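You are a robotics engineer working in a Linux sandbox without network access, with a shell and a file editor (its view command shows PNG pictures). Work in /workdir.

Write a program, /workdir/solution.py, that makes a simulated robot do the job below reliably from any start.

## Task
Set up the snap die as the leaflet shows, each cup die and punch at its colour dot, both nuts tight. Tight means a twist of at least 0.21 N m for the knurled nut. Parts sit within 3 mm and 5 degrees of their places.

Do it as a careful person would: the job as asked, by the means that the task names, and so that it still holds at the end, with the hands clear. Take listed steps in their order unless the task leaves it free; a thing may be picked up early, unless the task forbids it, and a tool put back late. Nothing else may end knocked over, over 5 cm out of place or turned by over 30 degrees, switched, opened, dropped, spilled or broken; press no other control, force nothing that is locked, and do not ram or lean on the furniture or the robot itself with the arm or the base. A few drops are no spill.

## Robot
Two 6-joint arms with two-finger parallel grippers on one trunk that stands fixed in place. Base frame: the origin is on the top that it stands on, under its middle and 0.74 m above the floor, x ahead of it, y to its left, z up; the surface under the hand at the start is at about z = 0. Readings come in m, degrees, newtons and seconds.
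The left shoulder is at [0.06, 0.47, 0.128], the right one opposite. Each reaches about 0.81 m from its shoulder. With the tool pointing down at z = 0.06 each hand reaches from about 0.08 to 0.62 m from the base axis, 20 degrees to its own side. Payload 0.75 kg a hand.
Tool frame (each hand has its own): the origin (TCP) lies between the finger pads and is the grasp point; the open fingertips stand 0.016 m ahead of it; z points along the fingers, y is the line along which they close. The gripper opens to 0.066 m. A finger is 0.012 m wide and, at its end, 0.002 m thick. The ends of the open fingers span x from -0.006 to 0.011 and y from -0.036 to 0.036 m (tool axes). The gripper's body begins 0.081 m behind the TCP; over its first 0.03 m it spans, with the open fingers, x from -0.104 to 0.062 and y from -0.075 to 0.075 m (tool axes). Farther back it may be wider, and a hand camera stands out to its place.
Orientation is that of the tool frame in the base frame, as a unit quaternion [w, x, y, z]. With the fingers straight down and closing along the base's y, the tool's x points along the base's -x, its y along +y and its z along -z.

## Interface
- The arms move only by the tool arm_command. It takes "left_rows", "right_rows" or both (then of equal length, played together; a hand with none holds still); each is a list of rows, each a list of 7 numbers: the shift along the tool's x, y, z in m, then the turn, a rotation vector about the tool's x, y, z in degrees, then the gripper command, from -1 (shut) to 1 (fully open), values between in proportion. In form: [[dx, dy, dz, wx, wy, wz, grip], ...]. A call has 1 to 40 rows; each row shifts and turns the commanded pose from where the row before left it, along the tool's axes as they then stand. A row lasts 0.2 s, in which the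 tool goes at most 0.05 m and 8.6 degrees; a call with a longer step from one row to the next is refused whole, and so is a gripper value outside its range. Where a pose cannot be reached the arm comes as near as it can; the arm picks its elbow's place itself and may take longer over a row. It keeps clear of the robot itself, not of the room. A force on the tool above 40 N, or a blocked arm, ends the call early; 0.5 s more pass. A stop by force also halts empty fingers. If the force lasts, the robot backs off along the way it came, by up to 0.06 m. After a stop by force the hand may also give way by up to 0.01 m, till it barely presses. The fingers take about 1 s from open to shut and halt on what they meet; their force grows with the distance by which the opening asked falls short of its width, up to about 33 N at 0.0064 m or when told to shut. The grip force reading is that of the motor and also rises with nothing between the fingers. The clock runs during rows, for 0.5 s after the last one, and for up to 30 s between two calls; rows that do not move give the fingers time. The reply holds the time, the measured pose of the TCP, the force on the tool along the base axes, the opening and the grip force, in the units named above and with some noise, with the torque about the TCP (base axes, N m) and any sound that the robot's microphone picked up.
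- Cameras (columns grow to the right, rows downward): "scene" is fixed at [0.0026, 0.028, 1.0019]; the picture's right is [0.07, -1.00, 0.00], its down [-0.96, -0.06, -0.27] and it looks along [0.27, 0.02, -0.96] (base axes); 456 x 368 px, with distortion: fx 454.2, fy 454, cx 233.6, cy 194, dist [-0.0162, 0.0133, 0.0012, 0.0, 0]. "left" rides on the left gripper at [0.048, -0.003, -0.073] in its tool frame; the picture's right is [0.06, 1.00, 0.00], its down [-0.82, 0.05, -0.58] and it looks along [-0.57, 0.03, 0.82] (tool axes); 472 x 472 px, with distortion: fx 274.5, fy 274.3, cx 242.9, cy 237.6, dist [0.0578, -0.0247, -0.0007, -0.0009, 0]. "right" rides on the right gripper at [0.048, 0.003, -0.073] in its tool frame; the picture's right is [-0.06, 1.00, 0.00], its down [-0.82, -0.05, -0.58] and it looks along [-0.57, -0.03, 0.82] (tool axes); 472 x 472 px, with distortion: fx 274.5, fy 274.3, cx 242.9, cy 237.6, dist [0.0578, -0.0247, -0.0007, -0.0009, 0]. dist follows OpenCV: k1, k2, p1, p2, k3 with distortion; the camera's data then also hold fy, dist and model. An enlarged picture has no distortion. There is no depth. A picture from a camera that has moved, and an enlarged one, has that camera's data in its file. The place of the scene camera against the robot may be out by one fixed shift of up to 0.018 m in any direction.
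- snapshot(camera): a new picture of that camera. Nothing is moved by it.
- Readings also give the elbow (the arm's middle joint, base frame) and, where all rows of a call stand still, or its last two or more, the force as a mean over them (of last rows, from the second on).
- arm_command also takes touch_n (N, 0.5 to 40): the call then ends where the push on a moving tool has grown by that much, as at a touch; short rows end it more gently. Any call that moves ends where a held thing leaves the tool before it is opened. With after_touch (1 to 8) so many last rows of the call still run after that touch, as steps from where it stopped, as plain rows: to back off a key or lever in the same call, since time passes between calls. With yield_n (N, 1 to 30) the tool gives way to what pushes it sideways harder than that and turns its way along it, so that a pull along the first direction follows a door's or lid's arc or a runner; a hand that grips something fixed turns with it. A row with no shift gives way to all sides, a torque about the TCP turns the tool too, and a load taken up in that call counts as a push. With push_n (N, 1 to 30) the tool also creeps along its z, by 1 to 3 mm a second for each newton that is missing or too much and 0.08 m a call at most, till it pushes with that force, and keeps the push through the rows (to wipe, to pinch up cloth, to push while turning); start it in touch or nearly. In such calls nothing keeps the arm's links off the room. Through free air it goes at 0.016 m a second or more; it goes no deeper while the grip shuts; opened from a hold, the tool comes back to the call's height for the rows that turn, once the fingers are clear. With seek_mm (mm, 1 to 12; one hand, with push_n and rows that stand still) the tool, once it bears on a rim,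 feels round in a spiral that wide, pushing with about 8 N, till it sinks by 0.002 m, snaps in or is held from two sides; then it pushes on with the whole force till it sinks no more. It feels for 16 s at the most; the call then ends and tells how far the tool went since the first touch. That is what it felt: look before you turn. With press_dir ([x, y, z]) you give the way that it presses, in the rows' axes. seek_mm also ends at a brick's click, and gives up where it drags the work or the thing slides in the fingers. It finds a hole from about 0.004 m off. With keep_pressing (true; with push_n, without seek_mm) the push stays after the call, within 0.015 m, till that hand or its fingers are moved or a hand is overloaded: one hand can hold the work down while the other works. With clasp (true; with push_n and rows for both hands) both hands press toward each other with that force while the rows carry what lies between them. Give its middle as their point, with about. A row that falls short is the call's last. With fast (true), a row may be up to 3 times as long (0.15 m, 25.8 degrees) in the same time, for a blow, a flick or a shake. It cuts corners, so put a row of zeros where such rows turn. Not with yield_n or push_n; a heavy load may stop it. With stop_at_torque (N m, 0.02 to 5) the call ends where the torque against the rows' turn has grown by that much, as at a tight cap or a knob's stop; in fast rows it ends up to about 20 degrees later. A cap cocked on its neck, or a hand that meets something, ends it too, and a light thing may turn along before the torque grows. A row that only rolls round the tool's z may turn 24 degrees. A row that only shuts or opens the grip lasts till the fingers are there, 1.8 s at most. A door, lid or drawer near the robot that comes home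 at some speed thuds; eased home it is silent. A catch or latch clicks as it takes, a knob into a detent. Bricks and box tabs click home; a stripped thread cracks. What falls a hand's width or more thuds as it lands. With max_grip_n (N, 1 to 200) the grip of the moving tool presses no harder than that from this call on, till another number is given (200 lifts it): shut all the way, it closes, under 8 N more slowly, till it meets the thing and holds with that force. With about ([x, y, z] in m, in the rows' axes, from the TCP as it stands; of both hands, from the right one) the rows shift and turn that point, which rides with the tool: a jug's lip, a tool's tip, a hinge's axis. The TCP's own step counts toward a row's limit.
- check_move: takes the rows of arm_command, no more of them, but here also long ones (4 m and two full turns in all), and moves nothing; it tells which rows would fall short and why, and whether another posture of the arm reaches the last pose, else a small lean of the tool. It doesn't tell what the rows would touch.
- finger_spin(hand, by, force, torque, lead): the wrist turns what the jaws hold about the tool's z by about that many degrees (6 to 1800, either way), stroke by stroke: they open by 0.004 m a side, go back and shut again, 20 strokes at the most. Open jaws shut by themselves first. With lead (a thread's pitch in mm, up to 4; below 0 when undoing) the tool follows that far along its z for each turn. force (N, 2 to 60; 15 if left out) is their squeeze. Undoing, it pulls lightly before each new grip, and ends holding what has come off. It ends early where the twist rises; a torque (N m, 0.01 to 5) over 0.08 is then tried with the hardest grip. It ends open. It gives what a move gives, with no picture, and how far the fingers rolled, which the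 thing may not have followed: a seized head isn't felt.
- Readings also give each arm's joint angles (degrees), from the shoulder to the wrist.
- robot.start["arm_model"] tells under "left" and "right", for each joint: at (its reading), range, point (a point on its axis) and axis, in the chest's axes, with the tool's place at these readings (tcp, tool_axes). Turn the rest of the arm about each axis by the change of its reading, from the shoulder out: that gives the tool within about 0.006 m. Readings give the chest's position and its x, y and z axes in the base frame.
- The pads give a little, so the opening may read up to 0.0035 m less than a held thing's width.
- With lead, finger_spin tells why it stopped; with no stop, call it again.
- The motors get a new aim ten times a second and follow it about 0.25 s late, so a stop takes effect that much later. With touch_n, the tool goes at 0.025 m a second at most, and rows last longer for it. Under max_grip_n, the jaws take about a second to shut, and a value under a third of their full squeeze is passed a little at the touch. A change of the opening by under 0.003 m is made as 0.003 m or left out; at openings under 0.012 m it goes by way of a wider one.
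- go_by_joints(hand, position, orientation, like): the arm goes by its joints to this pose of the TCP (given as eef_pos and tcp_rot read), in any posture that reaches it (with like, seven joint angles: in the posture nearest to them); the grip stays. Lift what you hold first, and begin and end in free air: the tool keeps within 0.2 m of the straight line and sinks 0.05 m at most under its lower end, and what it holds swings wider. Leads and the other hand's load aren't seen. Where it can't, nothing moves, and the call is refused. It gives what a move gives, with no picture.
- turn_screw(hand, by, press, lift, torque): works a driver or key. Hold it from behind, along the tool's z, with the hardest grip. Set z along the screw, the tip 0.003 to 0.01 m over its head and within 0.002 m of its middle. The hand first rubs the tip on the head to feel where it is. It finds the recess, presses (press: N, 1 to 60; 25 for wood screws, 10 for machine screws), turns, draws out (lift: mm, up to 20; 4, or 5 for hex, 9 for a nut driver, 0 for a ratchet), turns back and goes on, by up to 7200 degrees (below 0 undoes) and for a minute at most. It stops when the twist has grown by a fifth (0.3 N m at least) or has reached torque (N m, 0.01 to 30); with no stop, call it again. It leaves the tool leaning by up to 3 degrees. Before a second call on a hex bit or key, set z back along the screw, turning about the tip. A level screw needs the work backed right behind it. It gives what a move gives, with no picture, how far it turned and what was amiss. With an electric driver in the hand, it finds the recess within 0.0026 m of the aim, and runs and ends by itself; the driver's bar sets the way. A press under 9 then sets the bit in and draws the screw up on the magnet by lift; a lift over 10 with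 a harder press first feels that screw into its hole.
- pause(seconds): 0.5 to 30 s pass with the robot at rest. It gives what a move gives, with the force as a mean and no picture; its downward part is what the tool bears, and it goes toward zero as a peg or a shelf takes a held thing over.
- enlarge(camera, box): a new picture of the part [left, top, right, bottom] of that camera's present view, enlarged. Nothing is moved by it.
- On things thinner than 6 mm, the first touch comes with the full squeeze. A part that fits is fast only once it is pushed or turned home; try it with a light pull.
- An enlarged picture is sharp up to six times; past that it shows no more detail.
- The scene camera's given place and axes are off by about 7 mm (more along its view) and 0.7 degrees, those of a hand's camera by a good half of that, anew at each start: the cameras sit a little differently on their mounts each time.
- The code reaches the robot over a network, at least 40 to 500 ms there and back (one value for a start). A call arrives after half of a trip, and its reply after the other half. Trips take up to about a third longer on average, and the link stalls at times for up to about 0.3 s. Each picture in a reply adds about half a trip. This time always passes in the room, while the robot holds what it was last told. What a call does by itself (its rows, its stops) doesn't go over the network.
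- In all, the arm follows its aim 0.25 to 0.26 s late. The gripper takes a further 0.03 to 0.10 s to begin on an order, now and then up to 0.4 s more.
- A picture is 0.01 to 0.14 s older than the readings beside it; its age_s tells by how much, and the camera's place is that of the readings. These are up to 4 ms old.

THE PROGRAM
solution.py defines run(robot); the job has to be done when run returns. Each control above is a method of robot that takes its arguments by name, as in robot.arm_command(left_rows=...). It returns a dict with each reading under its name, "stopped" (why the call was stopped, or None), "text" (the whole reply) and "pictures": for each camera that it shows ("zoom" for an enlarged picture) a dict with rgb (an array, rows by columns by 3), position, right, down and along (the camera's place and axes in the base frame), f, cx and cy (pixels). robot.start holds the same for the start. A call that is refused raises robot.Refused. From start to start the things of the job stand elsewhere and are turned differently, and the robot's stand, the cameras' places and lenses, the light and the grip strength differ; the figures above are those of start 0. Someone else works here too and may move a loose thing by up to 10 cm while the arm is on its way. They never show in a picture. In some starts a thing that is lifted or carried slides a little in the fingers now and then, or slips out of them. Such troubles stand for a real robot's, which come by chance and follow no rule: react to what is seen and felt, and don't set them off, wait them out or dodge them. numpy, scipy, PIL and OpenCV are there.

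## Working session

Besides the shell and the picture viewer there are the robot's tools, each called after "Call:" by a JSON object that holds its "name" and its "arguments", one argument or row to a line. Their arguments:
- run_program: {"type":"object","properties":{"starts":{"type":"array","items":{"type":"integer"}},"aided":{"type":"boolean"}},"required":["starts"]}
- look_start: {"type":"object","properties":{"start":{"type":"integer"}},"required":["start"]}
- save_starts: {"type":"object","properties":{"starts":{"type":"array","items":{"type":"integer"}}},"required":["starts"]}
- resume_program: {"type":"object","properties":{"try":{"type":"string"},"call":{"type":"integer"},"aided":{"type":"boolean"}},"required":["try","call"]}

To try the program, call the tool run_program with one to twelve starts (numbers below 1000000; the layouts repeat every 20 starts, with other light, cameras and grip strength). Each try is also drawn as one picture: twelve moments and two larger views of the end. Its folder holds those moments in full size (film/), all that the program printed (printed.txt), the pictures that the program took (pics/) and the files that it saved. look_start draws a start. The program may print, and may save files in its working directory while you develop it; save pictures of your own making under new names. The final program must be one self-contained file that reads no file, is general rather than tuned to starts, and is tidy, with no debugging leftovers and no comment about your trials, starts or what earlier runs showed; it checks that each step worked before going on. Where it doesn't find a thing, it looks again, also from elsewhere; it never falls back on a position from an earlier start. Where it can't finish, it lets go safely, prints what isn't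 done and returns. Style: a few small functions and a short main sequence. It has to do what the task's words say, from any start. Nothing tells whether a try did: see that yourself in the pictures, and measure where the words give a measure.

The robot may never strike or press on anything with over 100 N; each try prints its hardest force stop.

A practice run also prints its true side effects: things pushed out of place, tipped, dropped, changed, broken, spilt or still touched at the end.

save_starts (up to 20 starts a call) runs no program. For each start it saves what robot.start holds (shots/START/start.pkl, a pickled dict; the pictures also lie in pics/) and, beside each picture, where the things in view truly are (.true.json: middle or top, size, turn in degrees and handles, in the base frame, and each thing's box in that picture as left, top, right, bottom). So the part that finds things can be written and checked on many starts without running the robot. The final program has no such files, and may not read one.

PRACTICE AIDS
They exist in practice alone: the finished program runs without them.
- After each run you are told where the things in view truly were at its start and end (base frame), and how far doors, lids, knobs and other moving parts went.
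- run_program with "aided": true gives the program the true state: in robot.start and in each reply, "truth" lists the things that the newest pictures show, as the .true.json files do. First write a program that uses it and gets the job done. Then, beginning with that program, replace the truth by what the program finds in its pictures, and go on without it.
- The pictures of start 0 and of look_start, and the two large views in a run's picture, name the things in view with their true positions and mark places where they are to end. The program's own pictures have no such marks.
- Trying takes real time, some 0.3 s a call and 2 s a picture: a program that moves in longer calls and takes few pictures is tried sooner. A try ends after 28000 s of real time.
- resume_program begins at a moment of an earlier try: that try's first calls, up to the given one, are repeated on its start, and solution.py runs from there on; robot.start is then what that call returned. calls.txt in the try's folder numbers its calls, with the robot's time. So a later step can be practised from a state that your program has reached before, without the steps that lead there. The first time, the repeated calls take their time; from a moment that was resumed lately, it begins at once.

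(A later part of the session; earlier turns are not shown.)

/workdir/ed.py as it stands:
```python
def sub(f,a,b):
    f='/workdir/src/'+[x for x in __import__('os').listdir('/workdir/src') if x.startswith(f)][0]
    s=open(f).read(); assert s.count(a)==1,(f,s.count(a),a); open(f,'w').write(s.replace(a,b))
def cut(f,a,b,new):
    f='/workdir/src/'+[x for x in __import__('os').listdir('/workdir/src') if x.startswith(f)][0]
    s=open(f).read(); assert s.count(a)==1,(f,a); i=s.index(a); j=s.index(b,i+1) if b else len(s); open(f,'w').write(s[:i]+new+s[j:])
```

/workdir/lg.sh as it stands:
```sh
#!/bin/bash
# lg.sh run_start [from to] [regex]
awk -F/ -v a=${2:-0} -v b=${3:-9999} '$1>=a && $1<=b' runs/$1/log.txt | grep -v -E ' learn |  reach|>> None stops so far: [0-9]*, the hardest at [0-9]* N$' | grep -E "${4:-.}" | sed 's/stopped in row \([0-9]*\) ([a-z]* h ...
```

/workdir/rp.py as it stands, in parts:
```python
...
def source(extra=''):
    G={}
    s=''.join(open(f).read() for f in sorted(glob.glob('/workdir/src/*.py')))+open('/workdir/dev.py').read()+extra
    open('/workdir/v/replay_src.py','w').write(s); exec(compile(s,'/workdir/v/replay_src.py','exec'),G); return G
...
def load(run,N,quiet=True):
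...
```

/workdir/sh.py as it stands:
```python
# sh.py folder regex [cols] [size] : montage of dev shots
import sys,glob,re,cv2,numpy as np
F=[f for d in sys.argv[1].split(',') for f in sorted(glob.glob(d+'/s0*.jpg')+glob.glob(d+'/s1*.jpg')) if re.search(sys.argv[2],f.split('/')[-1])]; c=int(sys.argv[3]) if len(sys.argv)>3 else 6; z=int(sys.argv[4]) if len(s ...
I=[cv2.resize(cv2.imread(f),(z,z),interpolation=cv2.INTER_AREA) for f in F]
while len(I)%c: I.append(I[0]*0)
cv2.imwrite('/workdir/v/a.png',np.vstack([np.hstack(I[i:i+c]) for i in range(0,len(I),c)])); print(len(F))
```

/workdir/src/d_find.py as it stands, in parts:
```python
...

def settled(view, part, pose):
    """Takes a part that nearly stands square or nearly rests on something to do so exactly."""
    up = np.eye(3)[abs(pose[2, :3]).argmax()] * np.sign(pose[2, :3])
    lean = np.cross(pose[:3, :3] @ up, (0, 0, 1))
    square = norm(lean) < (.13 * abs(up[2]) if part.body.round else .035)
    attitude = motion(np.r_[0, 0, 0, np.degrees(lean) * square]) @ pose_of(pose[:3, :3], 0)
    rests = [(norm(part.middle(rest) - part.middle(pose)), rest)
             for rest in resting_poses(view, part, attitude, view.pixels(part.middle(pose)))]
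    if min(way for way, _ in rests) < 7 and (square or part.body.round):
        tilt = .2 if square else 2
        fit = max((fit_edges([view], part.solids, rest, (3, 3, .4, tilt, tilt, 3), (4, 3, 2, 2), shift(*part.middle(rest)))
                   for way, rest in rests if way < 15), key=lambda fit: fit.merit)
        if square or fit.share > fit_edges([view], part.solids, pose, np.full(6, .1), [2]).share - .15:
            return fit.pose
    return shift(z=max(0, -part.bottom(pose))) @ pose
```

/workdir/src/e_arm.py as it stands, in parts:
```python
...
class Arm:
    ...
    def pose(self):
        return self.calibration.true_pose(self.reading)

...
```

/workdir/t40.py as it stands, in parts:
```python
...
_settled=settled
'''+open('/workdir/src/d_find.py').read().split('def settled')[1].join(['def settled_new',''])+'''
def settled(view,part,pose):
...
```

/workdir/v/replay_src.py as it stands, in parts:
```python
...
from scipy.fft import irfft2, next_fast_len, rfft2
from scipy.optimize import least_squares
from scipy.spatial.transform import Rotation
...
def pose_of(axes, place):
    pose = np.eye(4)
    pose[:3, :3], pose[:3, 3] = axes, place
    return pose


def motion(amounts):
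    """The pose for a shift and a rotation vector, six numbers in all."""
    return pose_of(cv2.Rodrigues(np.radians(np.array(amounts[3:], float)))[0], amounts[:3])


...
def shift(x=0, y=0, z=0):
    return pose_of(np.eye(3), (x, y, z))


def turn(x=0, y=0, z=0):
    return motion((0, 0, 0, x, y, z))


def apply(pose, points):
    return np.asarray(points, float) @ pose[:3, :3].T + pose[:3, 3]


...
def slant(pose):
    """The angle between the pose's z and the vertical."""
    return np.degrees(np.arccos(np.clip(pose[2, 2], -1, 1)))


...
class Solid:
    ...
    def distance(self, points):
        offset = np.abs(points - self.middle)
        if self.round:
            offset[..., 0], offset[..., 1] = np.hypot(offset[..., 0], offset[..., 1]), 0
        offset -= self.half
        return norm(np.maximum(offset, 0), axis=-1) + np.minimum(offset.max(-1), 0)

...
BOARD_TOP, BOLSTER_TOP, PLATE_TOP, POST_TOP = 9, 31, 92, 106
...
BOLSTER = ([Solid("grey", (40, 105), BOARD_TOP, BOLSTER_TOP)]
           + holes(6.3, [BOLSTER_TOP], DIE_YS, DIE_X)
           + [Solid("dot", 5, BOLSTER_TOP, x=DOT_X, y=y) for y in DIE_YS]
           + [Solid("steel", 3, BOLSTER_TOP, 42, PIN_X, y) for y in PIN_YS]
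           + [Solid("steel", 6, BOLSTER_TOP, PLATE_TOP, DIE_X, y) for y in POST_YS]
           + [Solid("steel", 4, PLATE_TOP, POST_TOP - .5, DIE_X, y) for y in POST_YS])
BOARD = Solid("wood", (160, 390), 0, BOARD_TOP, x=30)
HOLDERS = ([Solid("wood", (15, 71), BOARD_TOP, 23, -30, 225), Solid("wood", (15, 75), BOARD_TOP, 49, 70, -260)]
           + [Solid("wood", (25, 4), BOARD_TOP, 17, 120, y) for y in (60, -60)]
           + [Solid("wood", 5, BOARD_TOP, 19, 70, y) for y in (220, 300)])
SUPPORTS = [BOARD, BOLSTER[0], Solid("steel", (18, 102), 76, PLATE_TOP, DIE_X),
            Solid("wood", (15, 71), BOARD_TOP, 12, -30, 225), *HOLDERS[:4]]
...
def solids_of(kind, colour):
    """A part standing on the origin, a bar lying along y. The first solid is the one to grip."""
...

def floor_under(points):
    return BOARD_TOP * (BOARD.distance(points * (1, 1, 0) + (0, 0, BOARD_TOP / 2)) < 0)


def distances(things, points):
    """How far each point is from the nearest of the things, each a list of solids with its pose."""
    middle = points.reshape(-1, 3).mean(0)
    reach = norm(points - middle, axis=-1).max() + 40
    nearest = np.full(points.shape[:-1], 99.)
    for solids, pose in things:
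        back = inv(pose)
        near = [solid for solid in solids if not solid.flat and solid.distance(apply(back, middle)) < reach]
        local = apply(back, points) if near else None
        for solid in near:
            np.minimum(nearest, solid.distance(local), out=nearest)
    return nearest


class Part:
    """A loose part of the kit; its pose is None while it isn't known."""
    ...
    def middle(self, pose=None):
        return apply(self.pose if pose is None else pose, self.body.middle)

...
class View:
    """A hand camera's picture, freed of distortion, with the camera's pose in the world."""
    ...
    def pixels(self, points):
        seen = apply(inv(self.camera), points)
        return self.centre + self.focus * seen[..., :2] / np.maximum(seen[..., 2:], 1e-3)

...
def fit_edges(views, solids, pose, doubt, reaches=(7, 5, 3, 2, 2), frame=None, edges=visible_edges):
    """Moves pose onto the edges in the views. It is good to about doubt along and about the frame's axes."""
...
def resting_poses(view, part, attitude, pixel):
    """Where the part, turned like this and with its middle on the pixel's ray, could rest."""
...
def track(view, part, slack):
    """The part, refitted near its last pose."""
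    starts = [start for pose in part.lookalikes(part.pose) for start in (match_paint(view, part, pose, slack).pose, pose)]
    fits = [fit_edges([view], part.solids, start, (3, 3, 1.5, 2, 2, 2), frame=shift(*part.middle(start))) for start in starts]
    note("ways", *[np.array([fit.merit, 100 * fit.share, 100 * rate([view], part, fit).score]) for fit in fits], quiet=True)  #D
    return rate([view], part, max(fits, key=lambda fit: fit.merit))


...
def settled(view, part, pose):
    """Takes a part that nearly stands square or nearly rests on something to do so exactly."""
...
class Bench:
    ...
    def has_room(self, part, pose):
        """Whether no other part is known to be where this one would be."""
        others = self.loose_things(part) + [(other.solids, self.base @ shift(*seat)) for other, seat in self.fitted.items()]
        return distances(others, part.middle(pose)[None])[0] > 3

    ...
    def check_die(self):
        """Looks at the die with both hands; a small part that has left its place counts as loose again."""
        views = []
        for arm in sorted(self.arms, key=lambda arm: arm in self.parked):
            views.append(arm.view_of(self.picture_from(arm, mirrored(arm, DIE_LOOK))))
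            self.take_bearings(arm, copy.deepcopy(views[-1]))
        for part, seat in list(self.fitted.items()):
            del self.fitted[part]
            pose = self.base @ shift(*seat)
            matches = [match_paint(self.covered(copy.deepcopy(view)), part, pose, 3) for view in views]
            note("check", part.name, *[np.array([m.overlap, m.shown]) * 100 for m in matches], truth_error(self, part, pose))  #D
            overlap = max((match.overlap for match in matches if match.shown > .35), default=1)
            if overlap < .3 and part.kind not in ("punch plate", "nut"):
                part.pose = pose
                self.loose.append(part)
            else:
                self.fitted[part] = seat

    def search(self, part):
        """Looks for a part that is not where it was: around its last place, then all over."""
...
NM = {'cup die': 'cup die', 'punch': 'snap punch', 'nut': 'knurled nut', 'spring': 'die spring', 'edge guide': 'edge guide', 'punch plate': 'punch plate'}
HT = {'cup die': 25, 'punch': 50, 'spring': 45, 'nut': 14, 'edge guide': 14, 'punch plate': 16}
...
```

```bash
cd /workdir && python t41.py | cut -c1-900; cat o1 o2
```

```text
other 4095 3 [('027_start100', 477, 22, 0.0427, 0.0), ('027_start100', 478, 57, 0.0427, 0.01), ('027_start100', 482, 9, 0.0428, -0.01)]
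shut 860 0 []
open 948 1 [('027_start100', 481, 178, 0.0428, 0.0)]
stroke 655 1 [('027_start100', 480, 117, 0.027, -0.33)]
twist 618 4 [('023_start56', 599, 68, 0.0267, 0.12), ('027_start100', 494, 37, 0.0269, 0.27), ('028_start102', 369, 37, 0.0268, 0.19), ('028_start102', 370, 2, 0.0268, 0.3)]
```

```bash
cd /workdir && cat > t43.py <<'E'
import pickle,numpy as np
np.set_printoptions(precision=1,suppress=True,linewidth=200)
def T(r):
    t=r.get('truth'); return (t['things'] if isinstance(t,dict) else t) or []
for d,c in (('023_start56',599),('027_start100',494),('028_start102',369)):
    st,calls=pickle.load(open('runs/%s/calls.pkl'%d,'rb')); print(d)
    for i in range(c-5,c+2):
        n,k,r=calls[i]
        if n!='arm_command': print(i+1,n); continue
        s='left' if 'left_rows' in k else 'right'; R=np.array(k[s+'_rows'])
        N=[(round(t['centre'][1]*1000),t['yaw'],round(t['centre'][2]*1000,1),t['tilt']) for t in T(r) if t['name']=='knurled nut']
        B=[(np.round(np.array(t['centre'])*1000,1).tolist(),t['yaw']) for t in T(r) if t['name']=='die bolster']
        print(i+1,len(R),R[:,5].sum().round(),np.array(r[s+'_eef_pos'])*1000,r[s+'_grip_width'],r[s+'_gripper_force'],r[s+'_wrist_force'],r[s+'_ft_torque'],N,B,r['text'][:60])
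E
python t43.py
```

```text
023_start56
595 9 0.0 [301.   36.4 118.1] 0.0428 0.1 [-0.6, 0.9, 0.9] [0.01, -0.03, 0.01] [(40, 27.0, 99.0, 0), (-271, 27.0, 16.0, 0)] [([315.0, -45.0, 57.0], -90.0)] 
596 9 0.0 [302.8  37.1 118.1] 0.0428 0.1 [-0.4, -1.0, 2.0] [0.1, 0.05, -0.06] [(40, 27.0, 99.0, 0), (-271, 27.0, 16.0, 0)] [([315.0, -45.0, 57.0], -90.0)] 
597 1 0.0 [302.7  37.9 117.9] 0.0428 0.1 [2.3, -2.8, 0.1] [0.07, 0.09, -0.03] [(40, 27.0, 99.0, 0), (-271, 27.0, 16.0, 0)] [([315.0, -45.0, 57.0], -90.0)] 
598 1 0.0 [303.2  37.9 118.1] 0.0268 26.9 [2.4, -2.5, -0.4] [0.12, 0.05, -0.02] [(40, 27.0, 99.0, 0), (-271, 27.0, 16.0, 0)] [([315.0, -45.0, 57.0], -90.0)] 
599 1 3.0 [303.2  37.7 118. ] 0.0267 26.8 [2.2, -2.6, 0.5] [-0.03, 0.01, 0.12] [(39, 23.0, 99.0, 0), (-271, 27.0, 16.0, 0)] [([314.0, -46.0, 57.0], -90.0)] 
600 1 3.0 [303.2  37.7 118. ] 0.0267 27.3 [2.4, -2.3, -0.3] [0.11, 0.1, 0.14] [(39, 21.0, 99.0, 0), (-271, 27.0, 16.0, 0)] [([314.0, -46.0, 57.0], -90.0)] 
601 1 3.0 [303.2  37.7 118. ] 0.0267 27.2 [1.9, -2.3, 0.0] [0.04, 0.05, 0.2] [(39, 18.0, 99.0, 0), (-271, 27.0, 16.0, 0)] [([314.0, -46.0, 57.0], -90.0)] 
027_start100
490 1 3.0 [308.6 133.6 113.7] 0.0275 33.2 [-0.5, -0.5, -0.8] [0.0, -0.01, 0.04] [(137, 165.0, 99.0, 1), (-219, -54.0, 16.0, 0)] [([317.0, 52.0, 58.0], -87.0)] 
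491 1 3.0 [308.4 133.6 113.7] 0.0272 32.8 [-1.9, 0.6, -0.1] [0.04, -0.09, 0.01] [(137, 165.0, 99.0, 0), (-219, -54.0, 16.0, 0)] [([317.0, 52.0, 58.0], -87.0)] 
492 1 3.0 [308.2 133.7 113.8] 0.0269 32.9 [-3.9, 1.3, 0.6] [0.09, -0.08, 0.05] [(137, 165.0, 99.0, 0), (-219, -54.0, 16.0, 0)] [([317.0, 52.0, 57.0], -87.0)] 
493 1 3.0 [307.9 133.9 113.8] 0.0267 33.3 [-3.1, -0.4, -0.8] [-0.01, -0.03, 0.17] [(136, 165.0, 99.0, 0), (-219, -54.0, 16.0, 0)] [([317.0, 52.0, 57.0], -87.0)] 
494 1 3.0 [307.6 133.9 113.5] 0.0269 33.0 [-4.8, 0.3, -0.6] [0.0, -0.12, 0.27] [(136, 164.0, 99.0, 0), (-219, -54.0, 16.0, 0)] [([316.0, 51.0, 57.0], -88.0)] 
495 1 3.0 [307.5 134.  113.5] 0.0269 33.0 [-5.0, 2.1, 0.2] [-0.04, -0.11, 0.53] [(136, 164.0, 99.0, 0), (-219, -54.0, 16.0, 0)] [([316.0, 51.0, 57.0], -88.0)] 
496 1 0.0 [309.3 134.9 113.6] 0.0428 0.0 [-0.2, -1.1, -0.7] [0.1, 0.1, 0.02] [(136, 164.0, 99.0, 0), (-219, -54.0, 16.0, 0)] [([316.0, 51.0, 57.0], -88.0)] 
028_start102
365 1 -0.0 [310.   94.4 113.9] 0.0429 0.0 [-0.4, 1.8, -1.2] [-0.14, -0.11, 0.01] [(90, 82.0, 99.0, 0), (-222, -98.0, 16.0, 0)] [([315.0, 5.0, 57.0], -90.0)] 
366 1 0.0 [309.4  93.4 114.1] 0.0273 26.0 [-0.1, -1.0, 0.2] [-0.11, -0.11, 0.03] [(90, 80.0, 99.0, 0), (-222, -98.0, 16.0, 0)] [([315.0, 5.0, 57.0], -90.0)] 
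367 1 3.0 [309.4  93.4 114.1] 0.0273 26.2 [-0.4, -0.9, -1.5] [-0.14, 0.04, 0.12] [(90, 78.0, 99.0, 0), (-222, -98.0, 16.0, 0)] [([315.0, 5.0, 57.0], -90.0)] 
368 1 3.0 [309.4  93.3 114.1] 0.0273 26.2 [-0.6, -1.5, -1.5] [-0.08, 0.03, 0.21] [(90, 75.0, 99.0, 0), (-222, -98.0, 16.0, 0)] [([315.0, 5.0, 57.0], -90.0)] 
369 1 3.0 [309.2  93.  114.2] 0.0268 25.6 [-0.1, -5.2, -0.6] [0.14, 0.01, 0.19] [(90, 69.0, 99.0, 0), (-222, -98.0, 16.0, 0)] [([314.0, 5.0, 57.0], -90.0)] 
370 1 3.0 [309.2  92.9 114.2] 0.0268 25.9 [0.7, -4.3, 0.1] [-0.01, 0.07, 0.3] [(90, 67.0, 99.0, 0), (-222, -98.0, 16.0, 0)] [([314.0, 5.0, 57.0], -90.0)] 
371 1 3.0 [309.2  92.9 114.2] 0.0268 26.2 [0.8, -2.5, 1.1] [-0.21, 0.08, 0.4] [(90, 64.0, 99.0, 0), (-222, -98.0, 16.0, 0)] [([314.0, 5.0, 57.0], -90.0)] 
```

```bash
cd /workdir && python - <<'E'
from ed import *
sub('g','if overlap < .3 and part.kind','if overlap < .5 and part.kind')
E
grep -h " check " runs/02[78]_*/log.txt | python -c "
import sys,re,collections
D=collections.defaultdict(list)
for l in sys.stdin:
    m=re.search(r'check (.*?) \[(.*?) (.*?)\] \[(.*?) (.*?)\] (.*)',l)
    v=[(float(m[2]),float(m[3])),(float(m[4]),float(m[5]))]
    o=max([a for a,b in v if b>35],default=100)
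    D[m[1].replace('red ','').replace('green ','').replace('yellow ','y ')].append((o,m[6]))
for k,v in D.items(): v.sort(); print(k,len(v),v[:5])
"; sleep 240; cat o1 o2
```

```text
cup die 84 [(34.7, 'E(-8.7 11.5 -8.6) t0:90'), (37.6, 'E(-1.9 -0.0 -5.3) t0:18'), (60.3, 'E(-0.1 -0.4 6.4) t0:0'), (78.5, 'E(-0.2 0.2 -0.7) t0:0'), (78.7, 'E(-0.5 0.1 -0.4) t0:0')]
y cup die 42 [(0.0, 'E(-7.4 -22.4 -8.6) t0:90'), (0.0, 'E(0.9 34.0 -0.3) t0:0'), (75.3, 'E(1.5 0.2 -0.6) t0:0'), (76.0, 'E(0.2 -0.1 -0.1) t0:0'), (76.0, 'E(0.6 0.2 -0.7) t0:0')]
edge guide 42 [(76.0, 'E(-0.6 0.3 0.2) t0:0'), (77.6, 'E(-0.1 -0.0 0.2) t0:0'), (78.1, 'E(-1.2 -0.6 -0.1) t0:0'), (79.7, 'E(-0.6 0.4 -0.6) t0:0'), (80.1, 'E(-1.0 0.8 0.5) t0:0')]
spring 84 [(59.2, 'E(-0.1 -0.3 0.6) t0:0'), (60.4, 'E(1.3 -0.3 1.3) t0:0'), (61.7, 'E(1.0 -1.3 1.3) t0:0'), (65.8, 'E(0.2 0.2 0.3) t0:0'), (66.5, 'E(-0.1 -0.1 0.4) t0:0')]
punch plate 21 [(100, 'E(-0.1 -0.0 0.2) t0:0'), (100, 'E(-0.1 -0.3 0.1) t0:0'), (100, 'E(-0.2 -0.0 0.3) t0:0'), (100, 'E(-0.4 -0.4 -0.1) t0:0'), (100, 'E(-0.4 -0.7 2.2) t0:0')]
y punch 21 [(71.0, 'E(0.5 0.2 -1.1) t0:0'), (72.6, 'E(1.2 0.9 -0.6) t0:0'), (76.2, 'E(0.6 -0.3 -0.2) t0:0'), (76.5, 'E(-0.1 -0.3 -0.9) t0:0'), (78.9, 'E(-0.4 0.3 -1.3) t0:0')]
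punch 42 [(80.4, 'E(0.4 -0.3 -0.2) t0:0'), (81.1, 'E(0.6 0.2 -1.1) t0:0'), (81.6, 'E(-0.1 -0.3 -0.9) t0:0'), (82.1, 'E(0.1 -0.1 -0.6) t0:0'), (82.4, 'E(0.1 0.1 -0.5) t0:0')]
nut 42 [(24.2, 'E(-0.3 -0.7 2.2) t0:0'), (24.5, 'E(-0.0 -0.3 0.8) t0:0'), (25.6, 'E(-0.1 0.1 0.1) t0:0'), (26.0, 'E(0.2 0.2 -0.1) t0:0'), (26.2, 'E(-0.7 0.3 -0.3) t0:0')]
edge guide: there is no way to take it and bring it to its place
edge guide: it slipped out of the fingers
edge guide: it does not sit right
edge guide: there is no way to take it and bring it to its place
edge guide: there is no way to take it and bring it to its place
edge guide: there is no way to take it and bring it to its place
edge guide: there is no way to take it and bring it to its place
edge guide: there is no way to take it and bring it to its place
edge guide: there is no way to take it and bring it to its place
edge guide: there is no way to take it and bring it to its place
edge guide: there is no way to take it and bring it to its place
Stopped: the edge guide could not be put in its place.
Not in place: punch plate, edge guide, spring, spring, red punch, yellow punch, green punch, nut, nut.
runs/028_start128 27 247 247
edge guide: there is no way to take it and bring it to its place
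edge guide: there is no way to take it and bring it to its place
The snap die is set up.
runs/027_start88 37 540 540
```

```bash
cd /workdir && cat > t44.py <<'E'
# t44.py regex-of-kind : track + settled over the dataset
import rp,sys,glob,pickle,zlib,cv2,re,numpy as np
G=rp.source(); G['note']=lambda *a,**k:0; globals().update({k:v for k,v in G.items() if not k.startswith('__')})
def cases(pat='*'):
    for f in sorted(glob.glob('data/tr_%s.pkl'%pat)):
        for c in pickle.load(open(f,'rb')): c['run']=f[8:-4]; yield c
def view_for(c):
    rgb=cv2.imread('runs/%s/own/%04d_%s.png'%(c['run'],c['call'],c['side']))
    v=View(dict(c['pic'],rgb=rgb),c['camera'],c['white']); v.free_depth=np.float32(np.frombuffer(zlib.decompress(c['depth']),np.float16).reshape(v.free_depth.shape)); return v
def err(c,p,pose):
    m=apply(pose,(0,0,HT[p.kind]/2)); T=[t for t in c['truth'] if t['name']==NM[p.kind]]
    if not T: return None
    t=min(T,key=lambda t:norm(np.array(t['centre'])*1000-c['B']-m)); return m-np.array(t['centre'])*1000+c['B'],slant(pose),t['tilt'],t
if __name__=='__main__':
  n=0
  for c in cases(sys.argv[2] if len(sys.argv)>2 else '*'):
    if not re.search(sys.argv[1],c['kind']): continue
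    v=view_for(c); p=Part(c['kind'],c['colour']); p.pose=c['pose']
    f=track(v,p,c['slack']); s=settled(v,p,f.pose); e=err(c,p,s); n+=1
    if e is None: continue
    d=min(abs(e[1]-e[2]),abs(180-e[1]-e[2]),*([abs(90-abs(e[1]-e[2]))] if p.kind=='edge guide' else []))
    if norm(e[0])>2.5 or d>5 or f.score<.5: print(c['run'],c['call'],c['slack'],p.name,'%.2f %.2f'%(f.score,f.share),e[0],'t%.0f:%d'%e[1:3],'prior',err(c,p,c['pose'])[0],'t%.0f'%slant(c['pose']),flush=True)
  print(n)
E
python t44.py guide; cat o1 o2 | grep runs
```

```text
028_start128 141 10 edge guide 0.42 0.89 [ 0.5 -0.5 -0.1] t90:90 prior [ 0.8 -0.1 -0.2] t90
028_start128 146 6 edge guide 0.76 0.56 [1.7 1.5 6.6] t97:90 prior [-2.5  2.5  6.1] t97
028_start128 181 10 edge guide 0.79 0.90 [ 4.   2.9 -0.7] t90:90 prior [ 0.5 -0.2  1. ] t90
028_start128 183 6 edge guide 0.92 0.89 [3.8 3.  0.1] t90:90 prior [ 4.   2.9 -0.7] t90
028_start128 232 10 edge guide 0.66 0.67 [ 3.9  0.8 -3.2] t21:180 prior [0.5 1.3 0.1] t20
028_start128 234 10 edge guide 0.73 0.75 [ 4.4  1.5 -4.1] t20:180 prior [ 3.9  0.8 -3.2] t21
028_start128 236 10 edge guide 0.74 0.77 [ 4.1  1.3 -3.9] t20:180 prior [ 4.4  1.5 -4.1] t20
028_start128 238 10 edge guide 0.73 0.77 [ 4.3  1.3 -3.9] t20:180 prior [ 4.1  1.3 -3.9] t20
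028_start128 240 10 edge guide 0.73 0.77 [ 4.2  1.3 -3.9] t20:180 prior [ 4.3  1.3 -3.9] t20
028_start128 242 10 edge guide 0.74 0.78 [ 4.3  1.2 -3.8] t20:180 prior [ 4.1  1.2 -3.8] t20
028_start128 244 10 edge guide 0.72 0.75 [ 4.1  1.6 -3.7] t20:180 prior [ 4.3  1.2 -3.8] t20
028_start128 246 10 edge guide 0.72 0.75 [ 4.2  1.  -4. ] t20:180 prior [ 4.   1.6 -3.6] t20
24
runs/028_start128 27 247 247
runs/027_start88 37 540 540
```

```bash
cd /workdir && W=170 ./lg.sh 028_start128 135 247 '==|inspect|track|move|TROUBLE|inhand|lower|seated' | head -50; python sh.py runs/028_start128 's0(141|146|181|183|2[2-3].)_(inspect|track|seated)' 4 330
```

```text
135/394 seated 0.77 0.87 [0.1 0.3 0.9 -0.7 0.2 0] E(0.5 0.4 -0.5) t0:0
135/394 == edge guide [-148.5 -14.9 2.3]
139/428 inspect 0.79 0.73 E(0.8 -0.1 -0.2) t90:90
139/428 TROUBLE there is no way to take it and bring it to its place
139/428 == edge guide [-145.2 -13.1 6.8]
141/461 inspect 0.43 0.37 E(-0.1 13.2 0) t90:90
143/465 inspect 1.00 0.84 E(-2.5 2.5 6.1) t97:90
143/465 move left False 12.72 [-147.2 -1.6 24.3] [0.5 0.1 -0.8] [-100.5 127.7 73.7] [-0.8 0 -0.6]
146/501 track 0.76 E(1.7 1.5 6.6) t97:90
153/518 inhand 0.69 21.84 [-2.5 -0.2 4.3 0.4 -4.7 0.5]
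155/523 TROUBLE it slipped out of the fingers
162/542 == edge guide [-104.9 58.2 13.9]
164/571 inspect 0.99 0.93 E(0.7 0.1 -0.3) t90:90
164/571 move left False 13.38 [-104.3 67.7 26.3] [0.6 0 -0.8] [-99.5 127.7 73.7] [-0.8 0 -0.6]
166/596 track 0.95 E(0.5 0 0) t90:90
174/617 inhand 0.76 22.09 [0.7 0.2 0.1 -0.1 0.6 0.2]
176/622 lower True [-106.5 120.8 62.1] [3.2 -2.4 1.8]
178/624 == edge guide [-99.5 120.8 62.0]
181/656 inspect 0.85 0.79 E(4.0 2.9 -0.7) t90:90
181/656 move left True 5.05 [-105.5 123.7 70.7] [-0.9 0 -0.4] [28.5 7.8 52.3] [0.4 0 -0.9]
183/682 track 0.92 E(3.8 3.0 0.1) t90:90
190/697 inhand 0.43 8.18 [0.6 0.1 1.1 0.1 1.7 -0.2]
195/708 inhand 0.48 14.86 [-0.4 -0.1 0.4 1.1 3.3 -0.1]
200/718 inhand 0.39 6.39 [-0.2 0.1 -0.4 0.1 3.7 0]
205/729 inhand 0.40 5.23 [-2.1 0 -4.4 0.1 9.8 0.5]
211/743 lower False [30.4 -0.7 48.4] [-5.9 2.6 23.6]
215/749 seated 0.09 0.00 [-0.3 0 -1.5 -0.2 -0.2 -0.3] E(-22.2 19.0 21.8) t0:180
218/762 seated 0.02 0.00 [-0.1 0 1.3 0 -0.1 0] E(-22.1 18.8 22.2) t0:180
221/774 seated 0.22 0.04 [0.1 0 0.7 -0.2 0.1 0.6] E(-22.1 19.0 21.8) t0:180
223/778 seated 0.11 0.00 [-0.4 -0.3 -0.9 0.3 -0.3 -0.4] E(-21.7 18.4 21.4) t0:180
223/778 TROUBLE it does not sit right
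229/796 == edge guide [51.5 -17.7 16.1]
232/818 inspect 0.72 0.66 E(3.9 0.8 -3.2) t21:180
232/818 TROUBLE there is no way to take it and bring it to its place
232/818 == edge guide [54.9 -18.2 12.8]
234/838 inspect 0.79 0.73 E(4.4 1.5 -4.1) t20:180
234/838 TROUBLE there is no way to take it and bring it to its place
234/838 == edge guide [55.4 -17.5 11.9]
236/857 inspect 0.80 0.74 E(4.1 1.3 -3.9) t20:180
236/857 TROUBLE there is no way to take it and bring it to its place
236/857 == edge guide [55.1 -17.7 12.1]
238/876 inspect 0.79 0.73 E(4.3 1.3 -3.9) t20:180
238/876 TROUBLE there is no way to take it and bring it to its place
238/876 == edge guide [55.3 -17.7 12.1]
240/895 inspect 0.79 0.73 E(4.1 1.2 -3.8) t20:180
240/895 TROUBLE there is no way to take it and bring it to its place
240/895 == edge guide [55.1 -17.8 12.2]
242/914 inspect 0.80 0.74 E(4.3 1.2 -3.8) t20:180
242/914 TROUBLE there is no way to take it and bring it to its place
242/914 == edge guide [55.3 -17.8 12.2]
10
```

View /workdir/v/a.png

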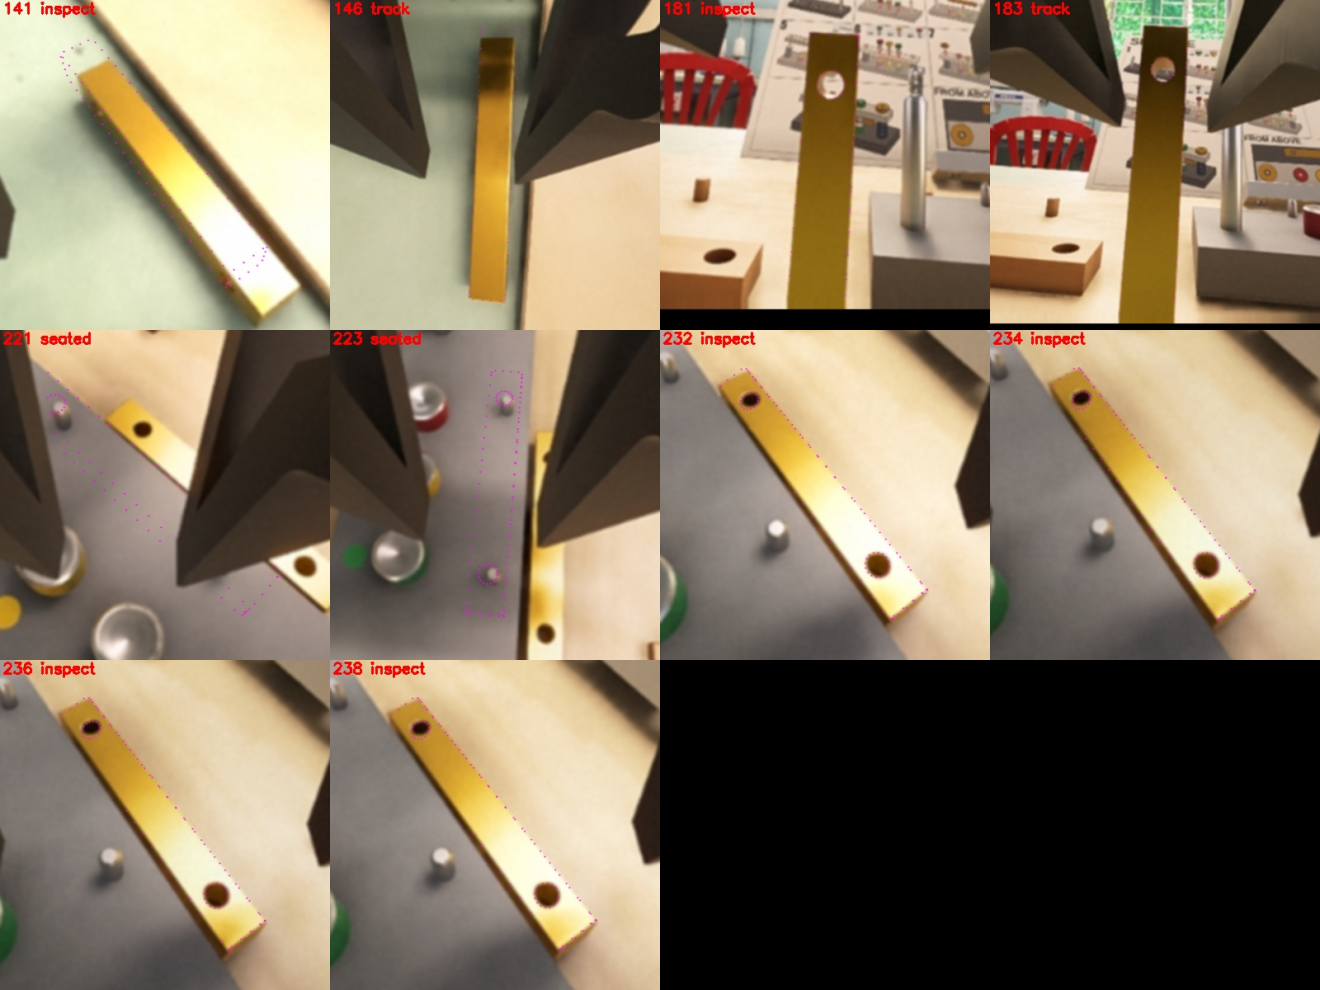

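```bash
cd /workdir && cat > t45.py <<'E'
from t44 import *
def squared(view,part,pose):
    up = np.eye(3)[abs(pose[2, :3]).argmax()] * np.sign(pose[2, :3])
    lean = np.cross(pose[:3, :3] @ up, (0, 0, 1)); a=np.degrees(np.arcsin(norm(lean)))
    attitude = motion(np.r_[0, 0, 0, lean/max(norm(lean),1e-9)*a]) @ pose_of(pose[:3, :3], 0)
    rests = [r for r in resting_poses(view, part, attitude, view.pixels(part.middle(pose))) if norm(part.middle(r)-part.middle(pose))<15]
    return a,max((fit_edges([view], part.solids, rest, (3, 3, .4, .2, .2, 3), (5,4, 3, 2, 2), shift(*part.middle(rest))) for rest in rests), key=lambda fit: fit.merit,default=None)
for c in cases(sys.argv[1]):
    if c['kind'] not in('edge guide','punch plate'): continue
    v=view_for(c); p=Part(c['kind'],c['colour']); p.pose=c['pose']
    f=track(v,p,c['slack']); e=err(c,p,f.pose)
    if e is None or f.score<.45 and f.share<.55: continue
    a,q=squared(v,p,f.pose); free=fit_edges([v], p.solids, f.pose, np.full(6, .1), [2])
    if a<2 and norm(e[0])<2.5: continue
    print(c['run'][4:].replace('start',''),c['call'],p.kind[:5],'lean%.0f T%d'%(a,e[2]),e[0],'%.2f %.0f |'%(free.share,free.merit),*([err(c,p,q.pose)[0],'%.2f %.0f'%(q.share,q.merit)] if q else []),flush=True)
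E
sleep 420; python t45.py '*'; grep -h runs o1 o2
```

```text
108 163 edge  lean1 T90 [ 0.7  0.3 -2.6] 0.84 54 | [ 0.  -0.2 -0.2] 0.77 47
108 178 edge  lean1 T90 [-0.9  1.4 -2.1] 0.94 40 | [-0.1  0.6 -0.2] 0.84 34
108 194 edge  lean1 T90 [-1.8  3.6  1.3] 0.83 26 | [-2.   3.6  0.6] 0.67 19
108 196 edge  lean0 T90 [-0.5  2.7  0.4] 0.86 30 | [-0.2  2.4  0.3] 0.83 29
108 272 punch lean25 T25 [0.9 0.5 1.7] 0.79 99 | [ 2.6  7.7 -6.7] 0.42 22
108 274 punch lean25 T25 [0.8 0.1 1. ] 0.82 92 | [ 1.9 -0.6  1.3] 0.44 21
108 289 punch lean14 T0 [-1.2  1.2 -0.3] 0.66 67 | [ 0.   0.6 -0.6] 0.76 72
114 141 edge  lean5 T0 [ 2.7  4.9 -5.8] 0.81 43 | [-0.   1.4 -0.1] 0.66 30
114 143 edge  lean4 T0 [ 0.2  0.9 -0.4] 0.74 34 | [-0.3  0.9 -0. ] 0.68 37
88 154 edge  lean0 T90 [ 0.8 -0.1 -2.6] 0.77 25 | [ 0.8  0.8 -0.1] 0.61 16
88 271 punch lean25 T25 [-0.2  0.1  0.2] 0.72 82 | [ 0.3 -0.8  0.9] 0.41 17
88 273 punch lean25 T25 [ 0.1 -0.1  0.3] 0.76 80 | [ 0.8 -0.8  0.6] 0.41 17
88 290 punch lean14 T0 [-1.6  0.3  0. ] 0.61 50 | [-0.3 -0.3 -0.2] 0.75 73
128 143 edge  lean1 T90 [-0.8  0.7 -3.1] 0.67 31 | [-0.3 -0.4 -0.2] 0.54 20
128 146 edge  lean10 T90 [1.7 1.5 5.6] 0.56 14 | [ 1.2  1.  -0.4] 0.57 21
128 181 edge  lean1 T90 [ 3.2  2.9 -1. ] 0.90 38 | [ 3.9  2.9 -0.7] 0.88 37
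128 183 edge  lean0 T90 [3.9 3.  0.3] 0.88 41 | [3.8 3.  0.1] 0.88 40
128 232 edge  lean21 T180 [ 3.9  0.8 -3.2] 0.67 39 | [ 0.6 -0.3 -0. ] 0.70 32
128 234 edge  lean20 T180 [ 4.4  1.5 -5.5] 0.75 50 | [ 0.5 -0.2 -0.1] 0.71 33
128 236 edge  lean20 T180 [ 4.1  1.3 -5.8] 0.78 51 | [ 0.2 -0.5 -0.1] 0.70 31
128 238 edge  lean20 T180 [ 4.3  1.3 -5.6] 0.76 49 | [ 0.3 -0.5 -0.1] 0.71 32
128 240 edge  lean20 T180 [ 4.2  1.3 -5.6] 0.78 51 | [ 0.3 -0.3 -0.1] 0.72 33
128 242 edge  lean20 T180 [ 4.3  1.2 -5.9] 0.77 52 | [ 0.4 -0.5 -0.1] 0.71 34
128 244 edge  lean20 T180 [ 4.1  1.6 -5.9] 0.74 47 | [ 0.  -0.1 -0.1] 0.70 31
128 246 edge  lean20 T180 [ 4.2  1.  -5.5] 0.76 50 | [ 0.4 -0.3 -0.1] 0.70 33
runs/028_start128 27 247 247
runs/028_start134 36 216 216
runs/027_start88 37 540 540
runs/027_start108 37 594 594
runs/027_start114 33 498 498
```

```bash
cd /workdir && python - <<'E'
from ed import *
sub('g','part.middle(pose)[None])[0] > 3','part.middle(pose)[None])[0] > 5.5')
E
cat >> t45.py <<'E'
E
python - <<'E'
import re
s=open('/workdir/t45.py').read()
s=s.replace("for c in cases(sys","""def gaps(c,p,pose):
    pts=apply(pose,p.points); th=[(SUPPORTS[:2]+HOLDERS,np.eye(4))]+[(solids_of(k,col),ps) for k,col,ps in c['others']]
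    d=np.minimum(distances(th,pts),pts[:,2])
    up=pose[:3,:3]@(np.eye(3)[abs(pose[2, :3]).argmax()] * np.sign(pose[2, :3])); s=(pts-p.middle(pose))[:,:2]@up[:2]
    return np.array([d[s>0].min(),d[s<0].min()])
for c in cases(sys""").replace("'%.2f %.0f |'%","gaps(c,p,f.pose),'%.2f %.0f |'%").replace("if a<2 and norm(e[0])<2.5: continue","if a<2: continue")
open('/workdir/t45.py','w').write(s)
E
sleep 560; grep -h runs o1 o2
```

```text
runs/028_start128 27 247 247
runs/028_start134 36 216 216
runs/028_start111 23 189 189
runs/028_start103 27 455 455
runs/027_start88 37 540 540
runs/027_start108 37 594 594
runs/027_start114 33 498 498
runs/027_start82 26 485 485
runs/027_start95 30 493 493
runs/027_start80 28 533 533
runs/027_start85 26 486 486
```

```bash
cd /workdir && sleep 400; python t45.py '*' | grep -v '^128 2[34][468]' ; grep -h runs o1 o2 | wc -l
```

```text
108 272 punch lean25 T25 [0.9 0.5 1.7] [1.4 8. ] 0.79 99 | [ 2.6  7.7 -6.7] 0.42 22
108 274 punch lean25 T25 [0.8 0.1 1. ] [0.7 7.2] 0.82 92 | [ 1.9 -0.6  1.3] 0.44 21
108 289 punch lean14 T0 [-1.2  1.2 -0.3] [-4.5 -0.2] 0.66 67 | [ 0.   0.6 -0.6] 0.76 72
114 141 edge  lean5 T0 [ 2.7  4.9 -5.8] [-8.6 -5.7] 0.81 43 | [-0.   1.4 -0.1] 0.66 30
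114 143 edge  lean4 T0 [ 0.2  0.9 -0.4] [-1.5 -0.4] 0.74 34 | [-0.3  0.9 -0. ] 0.68 37
80 107 edge  lean9 T10 [  1.3   8.8 -10.5] [-9.9 -3.8] 0.52 26 | [ 2.   3.2 -6. ] 0.47 18
80 110 edge  lean10 T10 [ 1.4  0.3 -2. ] [-2.2 -1. ] 0.63 25 | [ 1.3 -0.3 -6. ] 0.43 13
80 170 punch lean5 T4 [-0.2 -0.1 -0.5] [-1.4  0.4] 0.68 61 | [-0.7  1.7  2. ] 0.48 28
80 172 punch lean5 T4 [-0.1  0.5  0.3] [-0.3  1. ] 0.68 56 | [-0.6  1.2  1.9] 0.47 24
82 133 edge  lean22 T0 [-1.9 -0.6 -0.2] [-2.4 -0.5] 0.47 19 | [-0.2 -0.2 -0.3] 0.74 37
82 135 edge  lean3 T0 [ 0.7 -1.  -1.2] [-2.4 -1.2] 0.72 33 | [ 0.2 -0.8 -0.2] 0.71 40
82 198 punch lean18 T17 [ 0.5 -0.8 -0.4] [-0.6  2.5] 0.60 69 | [ 2.2  1.5 -4.7] 0.26 -9
82 200 punch lean19 T17 [ 0.5 -0.3 -0.6] [-1.2  2.5] 0.66 64 | [ 2.3  2.3 -4.7] 0.40 15
82 217 punch lean15 T0 [ 0.5 -0.6 -0.3] [-4.5 -0. ] 0.59 48 | [-0.9 -0.8 -0.1] 0.66 70
85 205 punch lean4 T4 [-0.5  0.6  0.2] [-0.1  0.3] 0.62 54 | [-0.4 -0.1  0.7] 0.45 25
85 207 punch lean4 T4 [-0.6  0.8 -0.4] [-1.1  0.1] 0.70 59 | [-0.5 -0.1  1.1] 0.37 10
88 271 punch lean25 T25 [-0.2  0.1  0.2] [-0.1  6.5] 0.72 82 | [ 0.3 -0.8  0.9] 0.41 17
88 273 punch lean25 T25 [ 0.1 -0.1  0.3] [-0.2  6.6] 0.76 80 | [ 0.8 -0.8  0.6] 0.41 17
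88 290 punch lean14 T0 [-1.6  0.3  0. ] [-4.5  0.1] 0.61 50 | [-0.3 -0.3 -0.2] 0.75 73
91 232 punch lean3 T3 [ 0.1 -0.6 -0.7] [-0.7  2.3] 0.68 65 | [ 0.1  0.3 -4.6] 0.39 15
91 234 punch lean3 T3 [-0.4 -0.2 -0.6] [-0.9  2. ] 0.75 68 | [-0.3  1.6 -4.5] 0.29 -1
95 112 edge  lean3 T0 [ 1.   0.5 -2. ] [-2.6 -2. ] 0.75 42 | [ 0.1 -0.4 -0.2] 0.78 44
95 115 edge  lean2 T0 [ 0.8 -1.2 -1.5] [-1.9 -1.5] 0.73 48 | [ 0.5 -1.1 -0.3] 0.72 35
95 196 punch lean16 T15 [ 0.5 -0.6  0.4] [-0.3  1.5] 0.67 69 | [ 2.2 -4.8 -4.3] 0.50 33
95 198 punch lean12 T15 [ 1.4 -0.8 -0.9] [-1.5 -0.8] 0.55 44 | [ 2.2 -3.2 -3.7] 0.43 19
95 213 punch lean12 T0 [-1.  -0.8 -0.4] [-4.1 -0.1] 0.58 50 | [ 0.3 -0.7 -0.4] 0.78 102
96 229 edge  lean21 T20 [-0.4  1.9 -1.6] [-1.2 -1.1] 0.78 55 | [-0.9  1.2  2. ] 0.29 -1
96 231 edge  lean21 T20 [-0.5  0.8 -0.6] [-0.5 -0.8] 0.75 34 | [-1.   5.1 -7.1] 0.32 2
96 323 punch lean4 T4 [ 0.2  1.7 -0.2] [-0.8 -0.6] 0.71 64 | [-0.3 -0.9  1.1] 0.43 20
96 325 punch lean4 T4 [ 0.3  1.1 -0.1] [-1.1 -0.3] 0.72 63 | [ 0.1 -0.7  1.2] 0.40 15
103 104 edge  lean4 T0 [-0.4 -1.1 -0.2] [-0.7  0.1] 0.83 34 | [-0.4 -0.9 -0.1] 0.74 37
103 107 edge  lean2 T0 [-0.2 -0.9 -2.8] [-3.  -2.7] 0.77 49 | [-0.4  0.3 -0.5] 0.69 41
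103 110 edge  lean3 T0 [-0.6 -0.9 -2.7] [-2.9 -2.7] 0.68 32 | [-0.7 -0.6 -0. ] 0.64 31
103 194 punch lean4 T4 [ 0.4 -0.2  0.3] [-0.2  0.2] 0.63 51 | [0.7 2.2 1.8] 0.41 17
103 196 punch lean4 T4 [0.5 0.5 0. ] [-0.5 -0.2] 0.65 52 | [0.6 2.  1.9] 0.38 12
111 166 edge  lean9 T0 [ 1.5 -0.6 -1.7] [-3.5 -1.7] 0.69 33 | [ 0.3 -0.2 -0.4] 0.62 34
111 168 edge  lean11 T0 [ 2.2  1.8 -2.9] [-4.4 -2.3] 0.85 46 | [-0.1 -0.3 -0.3] 0.73 36
111 170 edge  lean11 T0 [ 2.5  1.9 -2.8] [-4.5 -2.4] 0.85 47 | [ 0.2 -0.1 -0.3] 0.74 37
111 172 edge  lean11 T0 [ 2.3  0.3 -2.9] [-4.5 -2.1] 0.70 47 | [ 0.2 -0.1 -0.3] 0.59 34
111 174 edge  lean11 T0 [ 2.4  0.3 -3.4] [-4.5 -3.3] 0.69 46 | [ 0.3 -0.3 -0.3] 0.59 33
111 176 edge  lean11 T0 [ 2.2  0.5 -3.5] [-4.5 -3.4] 0.71 48 | [ 0.1 -0.1 -0.3] 0.60 34
111 178 edge  lean11 T0 [ 2.3  0.4 -3.5] [-4.4 -3.4] 0.72 49 | [ 0.2 -0.2 -0.3] 0.61 36
111 180 edge  lean12 T0 [ 2.1  0.2 -3.6] [-4.4 -3.7] 0.71 48 | [-0.1 -0.4 -0.3] 0.59 34
111 182 edge  lean11 T0 [ 2.2  0.1 -3.4] [-4.5 -3.6] 0.72 49 | [ 0.1 -0.4 -0.3] 0.60 34
111 184 edge  lean11 T0 [ 2.2  0.3 -3.5] [-4.4 -3.3] 0.70 47 | [ 0.1 -0.3 -0.3] 0.60 34
111 186 edge  lean11 T0 [ 2.2  0.  -3.2] [-4.5 -3.3] 0.71 48 | [ 0.1 -0.4 -0.3] 0.57 32
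111 188 edge  lean11 T0 [ 2.4  1.9 -3.1] [-4.5 -3.1] 0.84 46 | [ 0.1 -0.2 -0.2] 0.74 37
116 118 edge  lean20 T20 [ 0.3  0.2 -3.2] [-1.8 -4.2] 0.57 28 | [-3.7  5.9  1.9] 0.45 13
116 121 edge  lean8 T20 [-2.   1.1 -5.2] [-1.4 -4.5] 0.69 45 | [-2.7  0.9 -6.8] 0.64 40
116 207 punch lean4 T4 [-0.2 -0.8  0.2] [-0.5 -0.2] 0.71 59 | [0.1 0.8 1.3] 0.41 17
120 152 edge  lean10 T10 [ 2.3 -2.8 -3.9] [-5.5 -2.2] 0.64 32 | [-0.9  1.1  3. ] 0.54 28
120 154 edge  lean9 T10 [ 1.3 -1.1 -1.5] [-2.4 -0.2] 0.68 29 | [ 0.  -0.2  3.2] 0.58 27
120 218 punch lean5 T4 [-0.4  0.2 -0.3] [-1.   0.7] 0.69 67 | [-1.   1.   1.6] 0.49 33
120 220 punch lean5 T4 [-0.3 -0.1  0.5] [-0.5  1.5] 0.72 62 | [-0.8  0.8  2. ] 0.49 29
120 237 punch lean4 T4 [ 0.2 -0.2  0.1] [-0.4  1.1] 0.71 72 | [-0.1  0.7  1.8] 0.47 30
120 239 punch lean4 T4 [ 0.4 -0.6 -0.1] [-0.7  1. ] 0.74 67 | [0.  0.4 1.9] 0.48 27
128 146 edge  lean10 T90 [1.7 1.5 5.6] [-1.1  5.6] 0.56 14 | [ 1.2  1.  -0.4] 0.57 21
128 232 edge  lean21 T180 [ 3.9  0.8 -3.2] [-4.3 -3.4] 0.67 39 | [ 0.6 -0.3 -0. ] 0.70 32
128 240 edge  lean20 T180 [ 4.2  1.3 -5.6] [-2.9 -4.4] 0.78 51 | [ 0.3 -0.3 -0.1] 0.72 33
128 242 edge  lean20 T180 [ 4.3  1.2 -5.9] [-2.8 -4.5] 0.77 52 | [ 0.4 -0.5 -0.1] 0.71 34
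129 101 edge  lean7 T0 [ 3.9 -3.3 -7.9] [-12.   -7.4] 0.72 48 | [ 0.4  0.1 -0.3] 0.59 34
129 104 edge  lean6 T0 [0.8 0.1 0.4] [-0.9  0.5] 0.70 31 | [ 0.2  0.1 -0.2] 0.79 47
18
```

```bash
cd /workdir && cp -r src src_029pre && python - <<'E'
from ed import *
sub('a','from scipy.optimize import least_squares','from scipy.optimize import least_squares, linprog')
cut('a','def floor_under(points):','def distances','''def floor_under(points, solids=(BOARD,)):
    """The height of the table, or of the highest of the solids, under each point."""
    return np.max([(solid.middle[2] + solid.half[2]) * (solid.distance(points * (1, 1, 0) + (0, 0, solid.middle[2])) < 0)
                   for solid in solids], 0)


''')
s=open('src/d_find.py').read()
i=s.index('def settled(')
s=s[:i]+'''def squared(pose):
    """The nearest attitude that has one of the pose's axes upright, and the angle to it."""
    up = pose[:3, abs(pose[2, :3]).argmax()] * np.sign(pose[2, abs(pose[2, :3]).argmax()])
    lean = Rotation.align_vectors((0, 0, 1), up)[0]
    return pose_of(lean.as_matrix() @ pose[:3, :3], 0), np.degrees(lean.magnitude())


def laid_down(part, attitude, place):
    """How a bar in this square attitude comes to lie at the place: level, or tipped over an edge."""
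    points = apply(attitude, part.body.half * np.mgrid[-1:1:5j, -1:1:41j, -1:1:5j].reshape(3, -1).T)
    face = points[points[:, 2] < points[:, 2].min() + .1]
    floor = floor_under(place + face, [BOARD, BOLSTER[0], *HOLDERS])
    height, *slopes = linprog((1, 0, 0), -np.c_[np.ones(len(face)), face[:, :2]], -floor, bounds=(None, None)).x
    tipped = turn(*np.degrees(np.arctan(slopes))[::-1] * (1, -1))
    return shift(*place[:2], height) @ tipped @ shift(z=-face[0, 2]) @ attitude @ shift(*-part.body.middle)


def settled(view, part, pose):
    """One view tells little of depth and tilt, so a part that could well rest on something is taken to do so."""
    middle, (attitude, lean) = part.middle(pose), squared(pose)
    if part.body.round:
        upright = lean < 7.5 and abs(attitude[2, 2]) > .5
        rests = resting_poses(view, part, attitude if upright else pose_of(pose[:3, :3], 0), view.pixels(middle))
        tilt, leeway = (.2, 1) if upright else (2, .15)
    else:
        rests = [laid_down(part, attitude, middle + shift) for shift in ((0, 0, 0), (4, 0, 0), (-4, 0, 0), (0, 4, 0), (0, -4, 0))]
        tilt, leeway = .4, .2 if lean < 2 or part.kind == "edge guide" and middle[2] < BOLSTER_TOP else .03
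    ways = [norm(part.middle(rest) - middle) for rest in rests]
    if min(ways) < (7 if part.body.round else 15):
        fit = max((fit_edges([view], part.solids, rest, (3, 3, .4, tilt, tilt, 3), (6, 4, 3, 2, 2), shift(*part.middle(rest)))
                   for way, rest in zip(ways, rests) if way < 15), key=lambda fit: fit.merit)
        if fit.share > fit_edges([view], part.solids, pose, np.full(6, .1), [2]).share - leeway:
            return fit.pose
    points = apply(pose, part.points)
    return shift(z=np.clip((floor_under(points) - points[:, 2]).max(), 0, 4)) @ pose


'''
open('src/d_find.py','w').write(s)
E
sed -i 's/for shift in ((0, 0, 0), (4/for step in ((0, 0, 0), (4/; s/middle + shift) for step/middle + step) for step/' src/d_find.py
python t44.py 'guide|plate' | cut -c1-150
```

```text
027_start108 194 10 edge guide 0.87 0.82 [-1.1  2.8  0.7] t90:90 prior [ 0.8  1.8 -0.5] t90
028_start116 204 10 punch plate 0.13 0.16 [-29.9 -30.1   1. ] t0:4 prior [-19.6 -23.1  -1.2] t3
028_start128 141 10 edge guide 0.42 0.89 [ 0.5 -0.5 -0.2] t90:90 prior [ 0.8 -0.1 -0.2] t90
028_start128 181 10 edge guide 0.79 0.90 [ 4.3  2.9 -0.7] t90:90 prior [ 0.5 -0.2  1. ] t90
028_start128 183 6 edge guide 0.92 0.89 [3.7 3.  0.1] t90:90 prior [ 4.   2.9 -0.7] t90
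109
```

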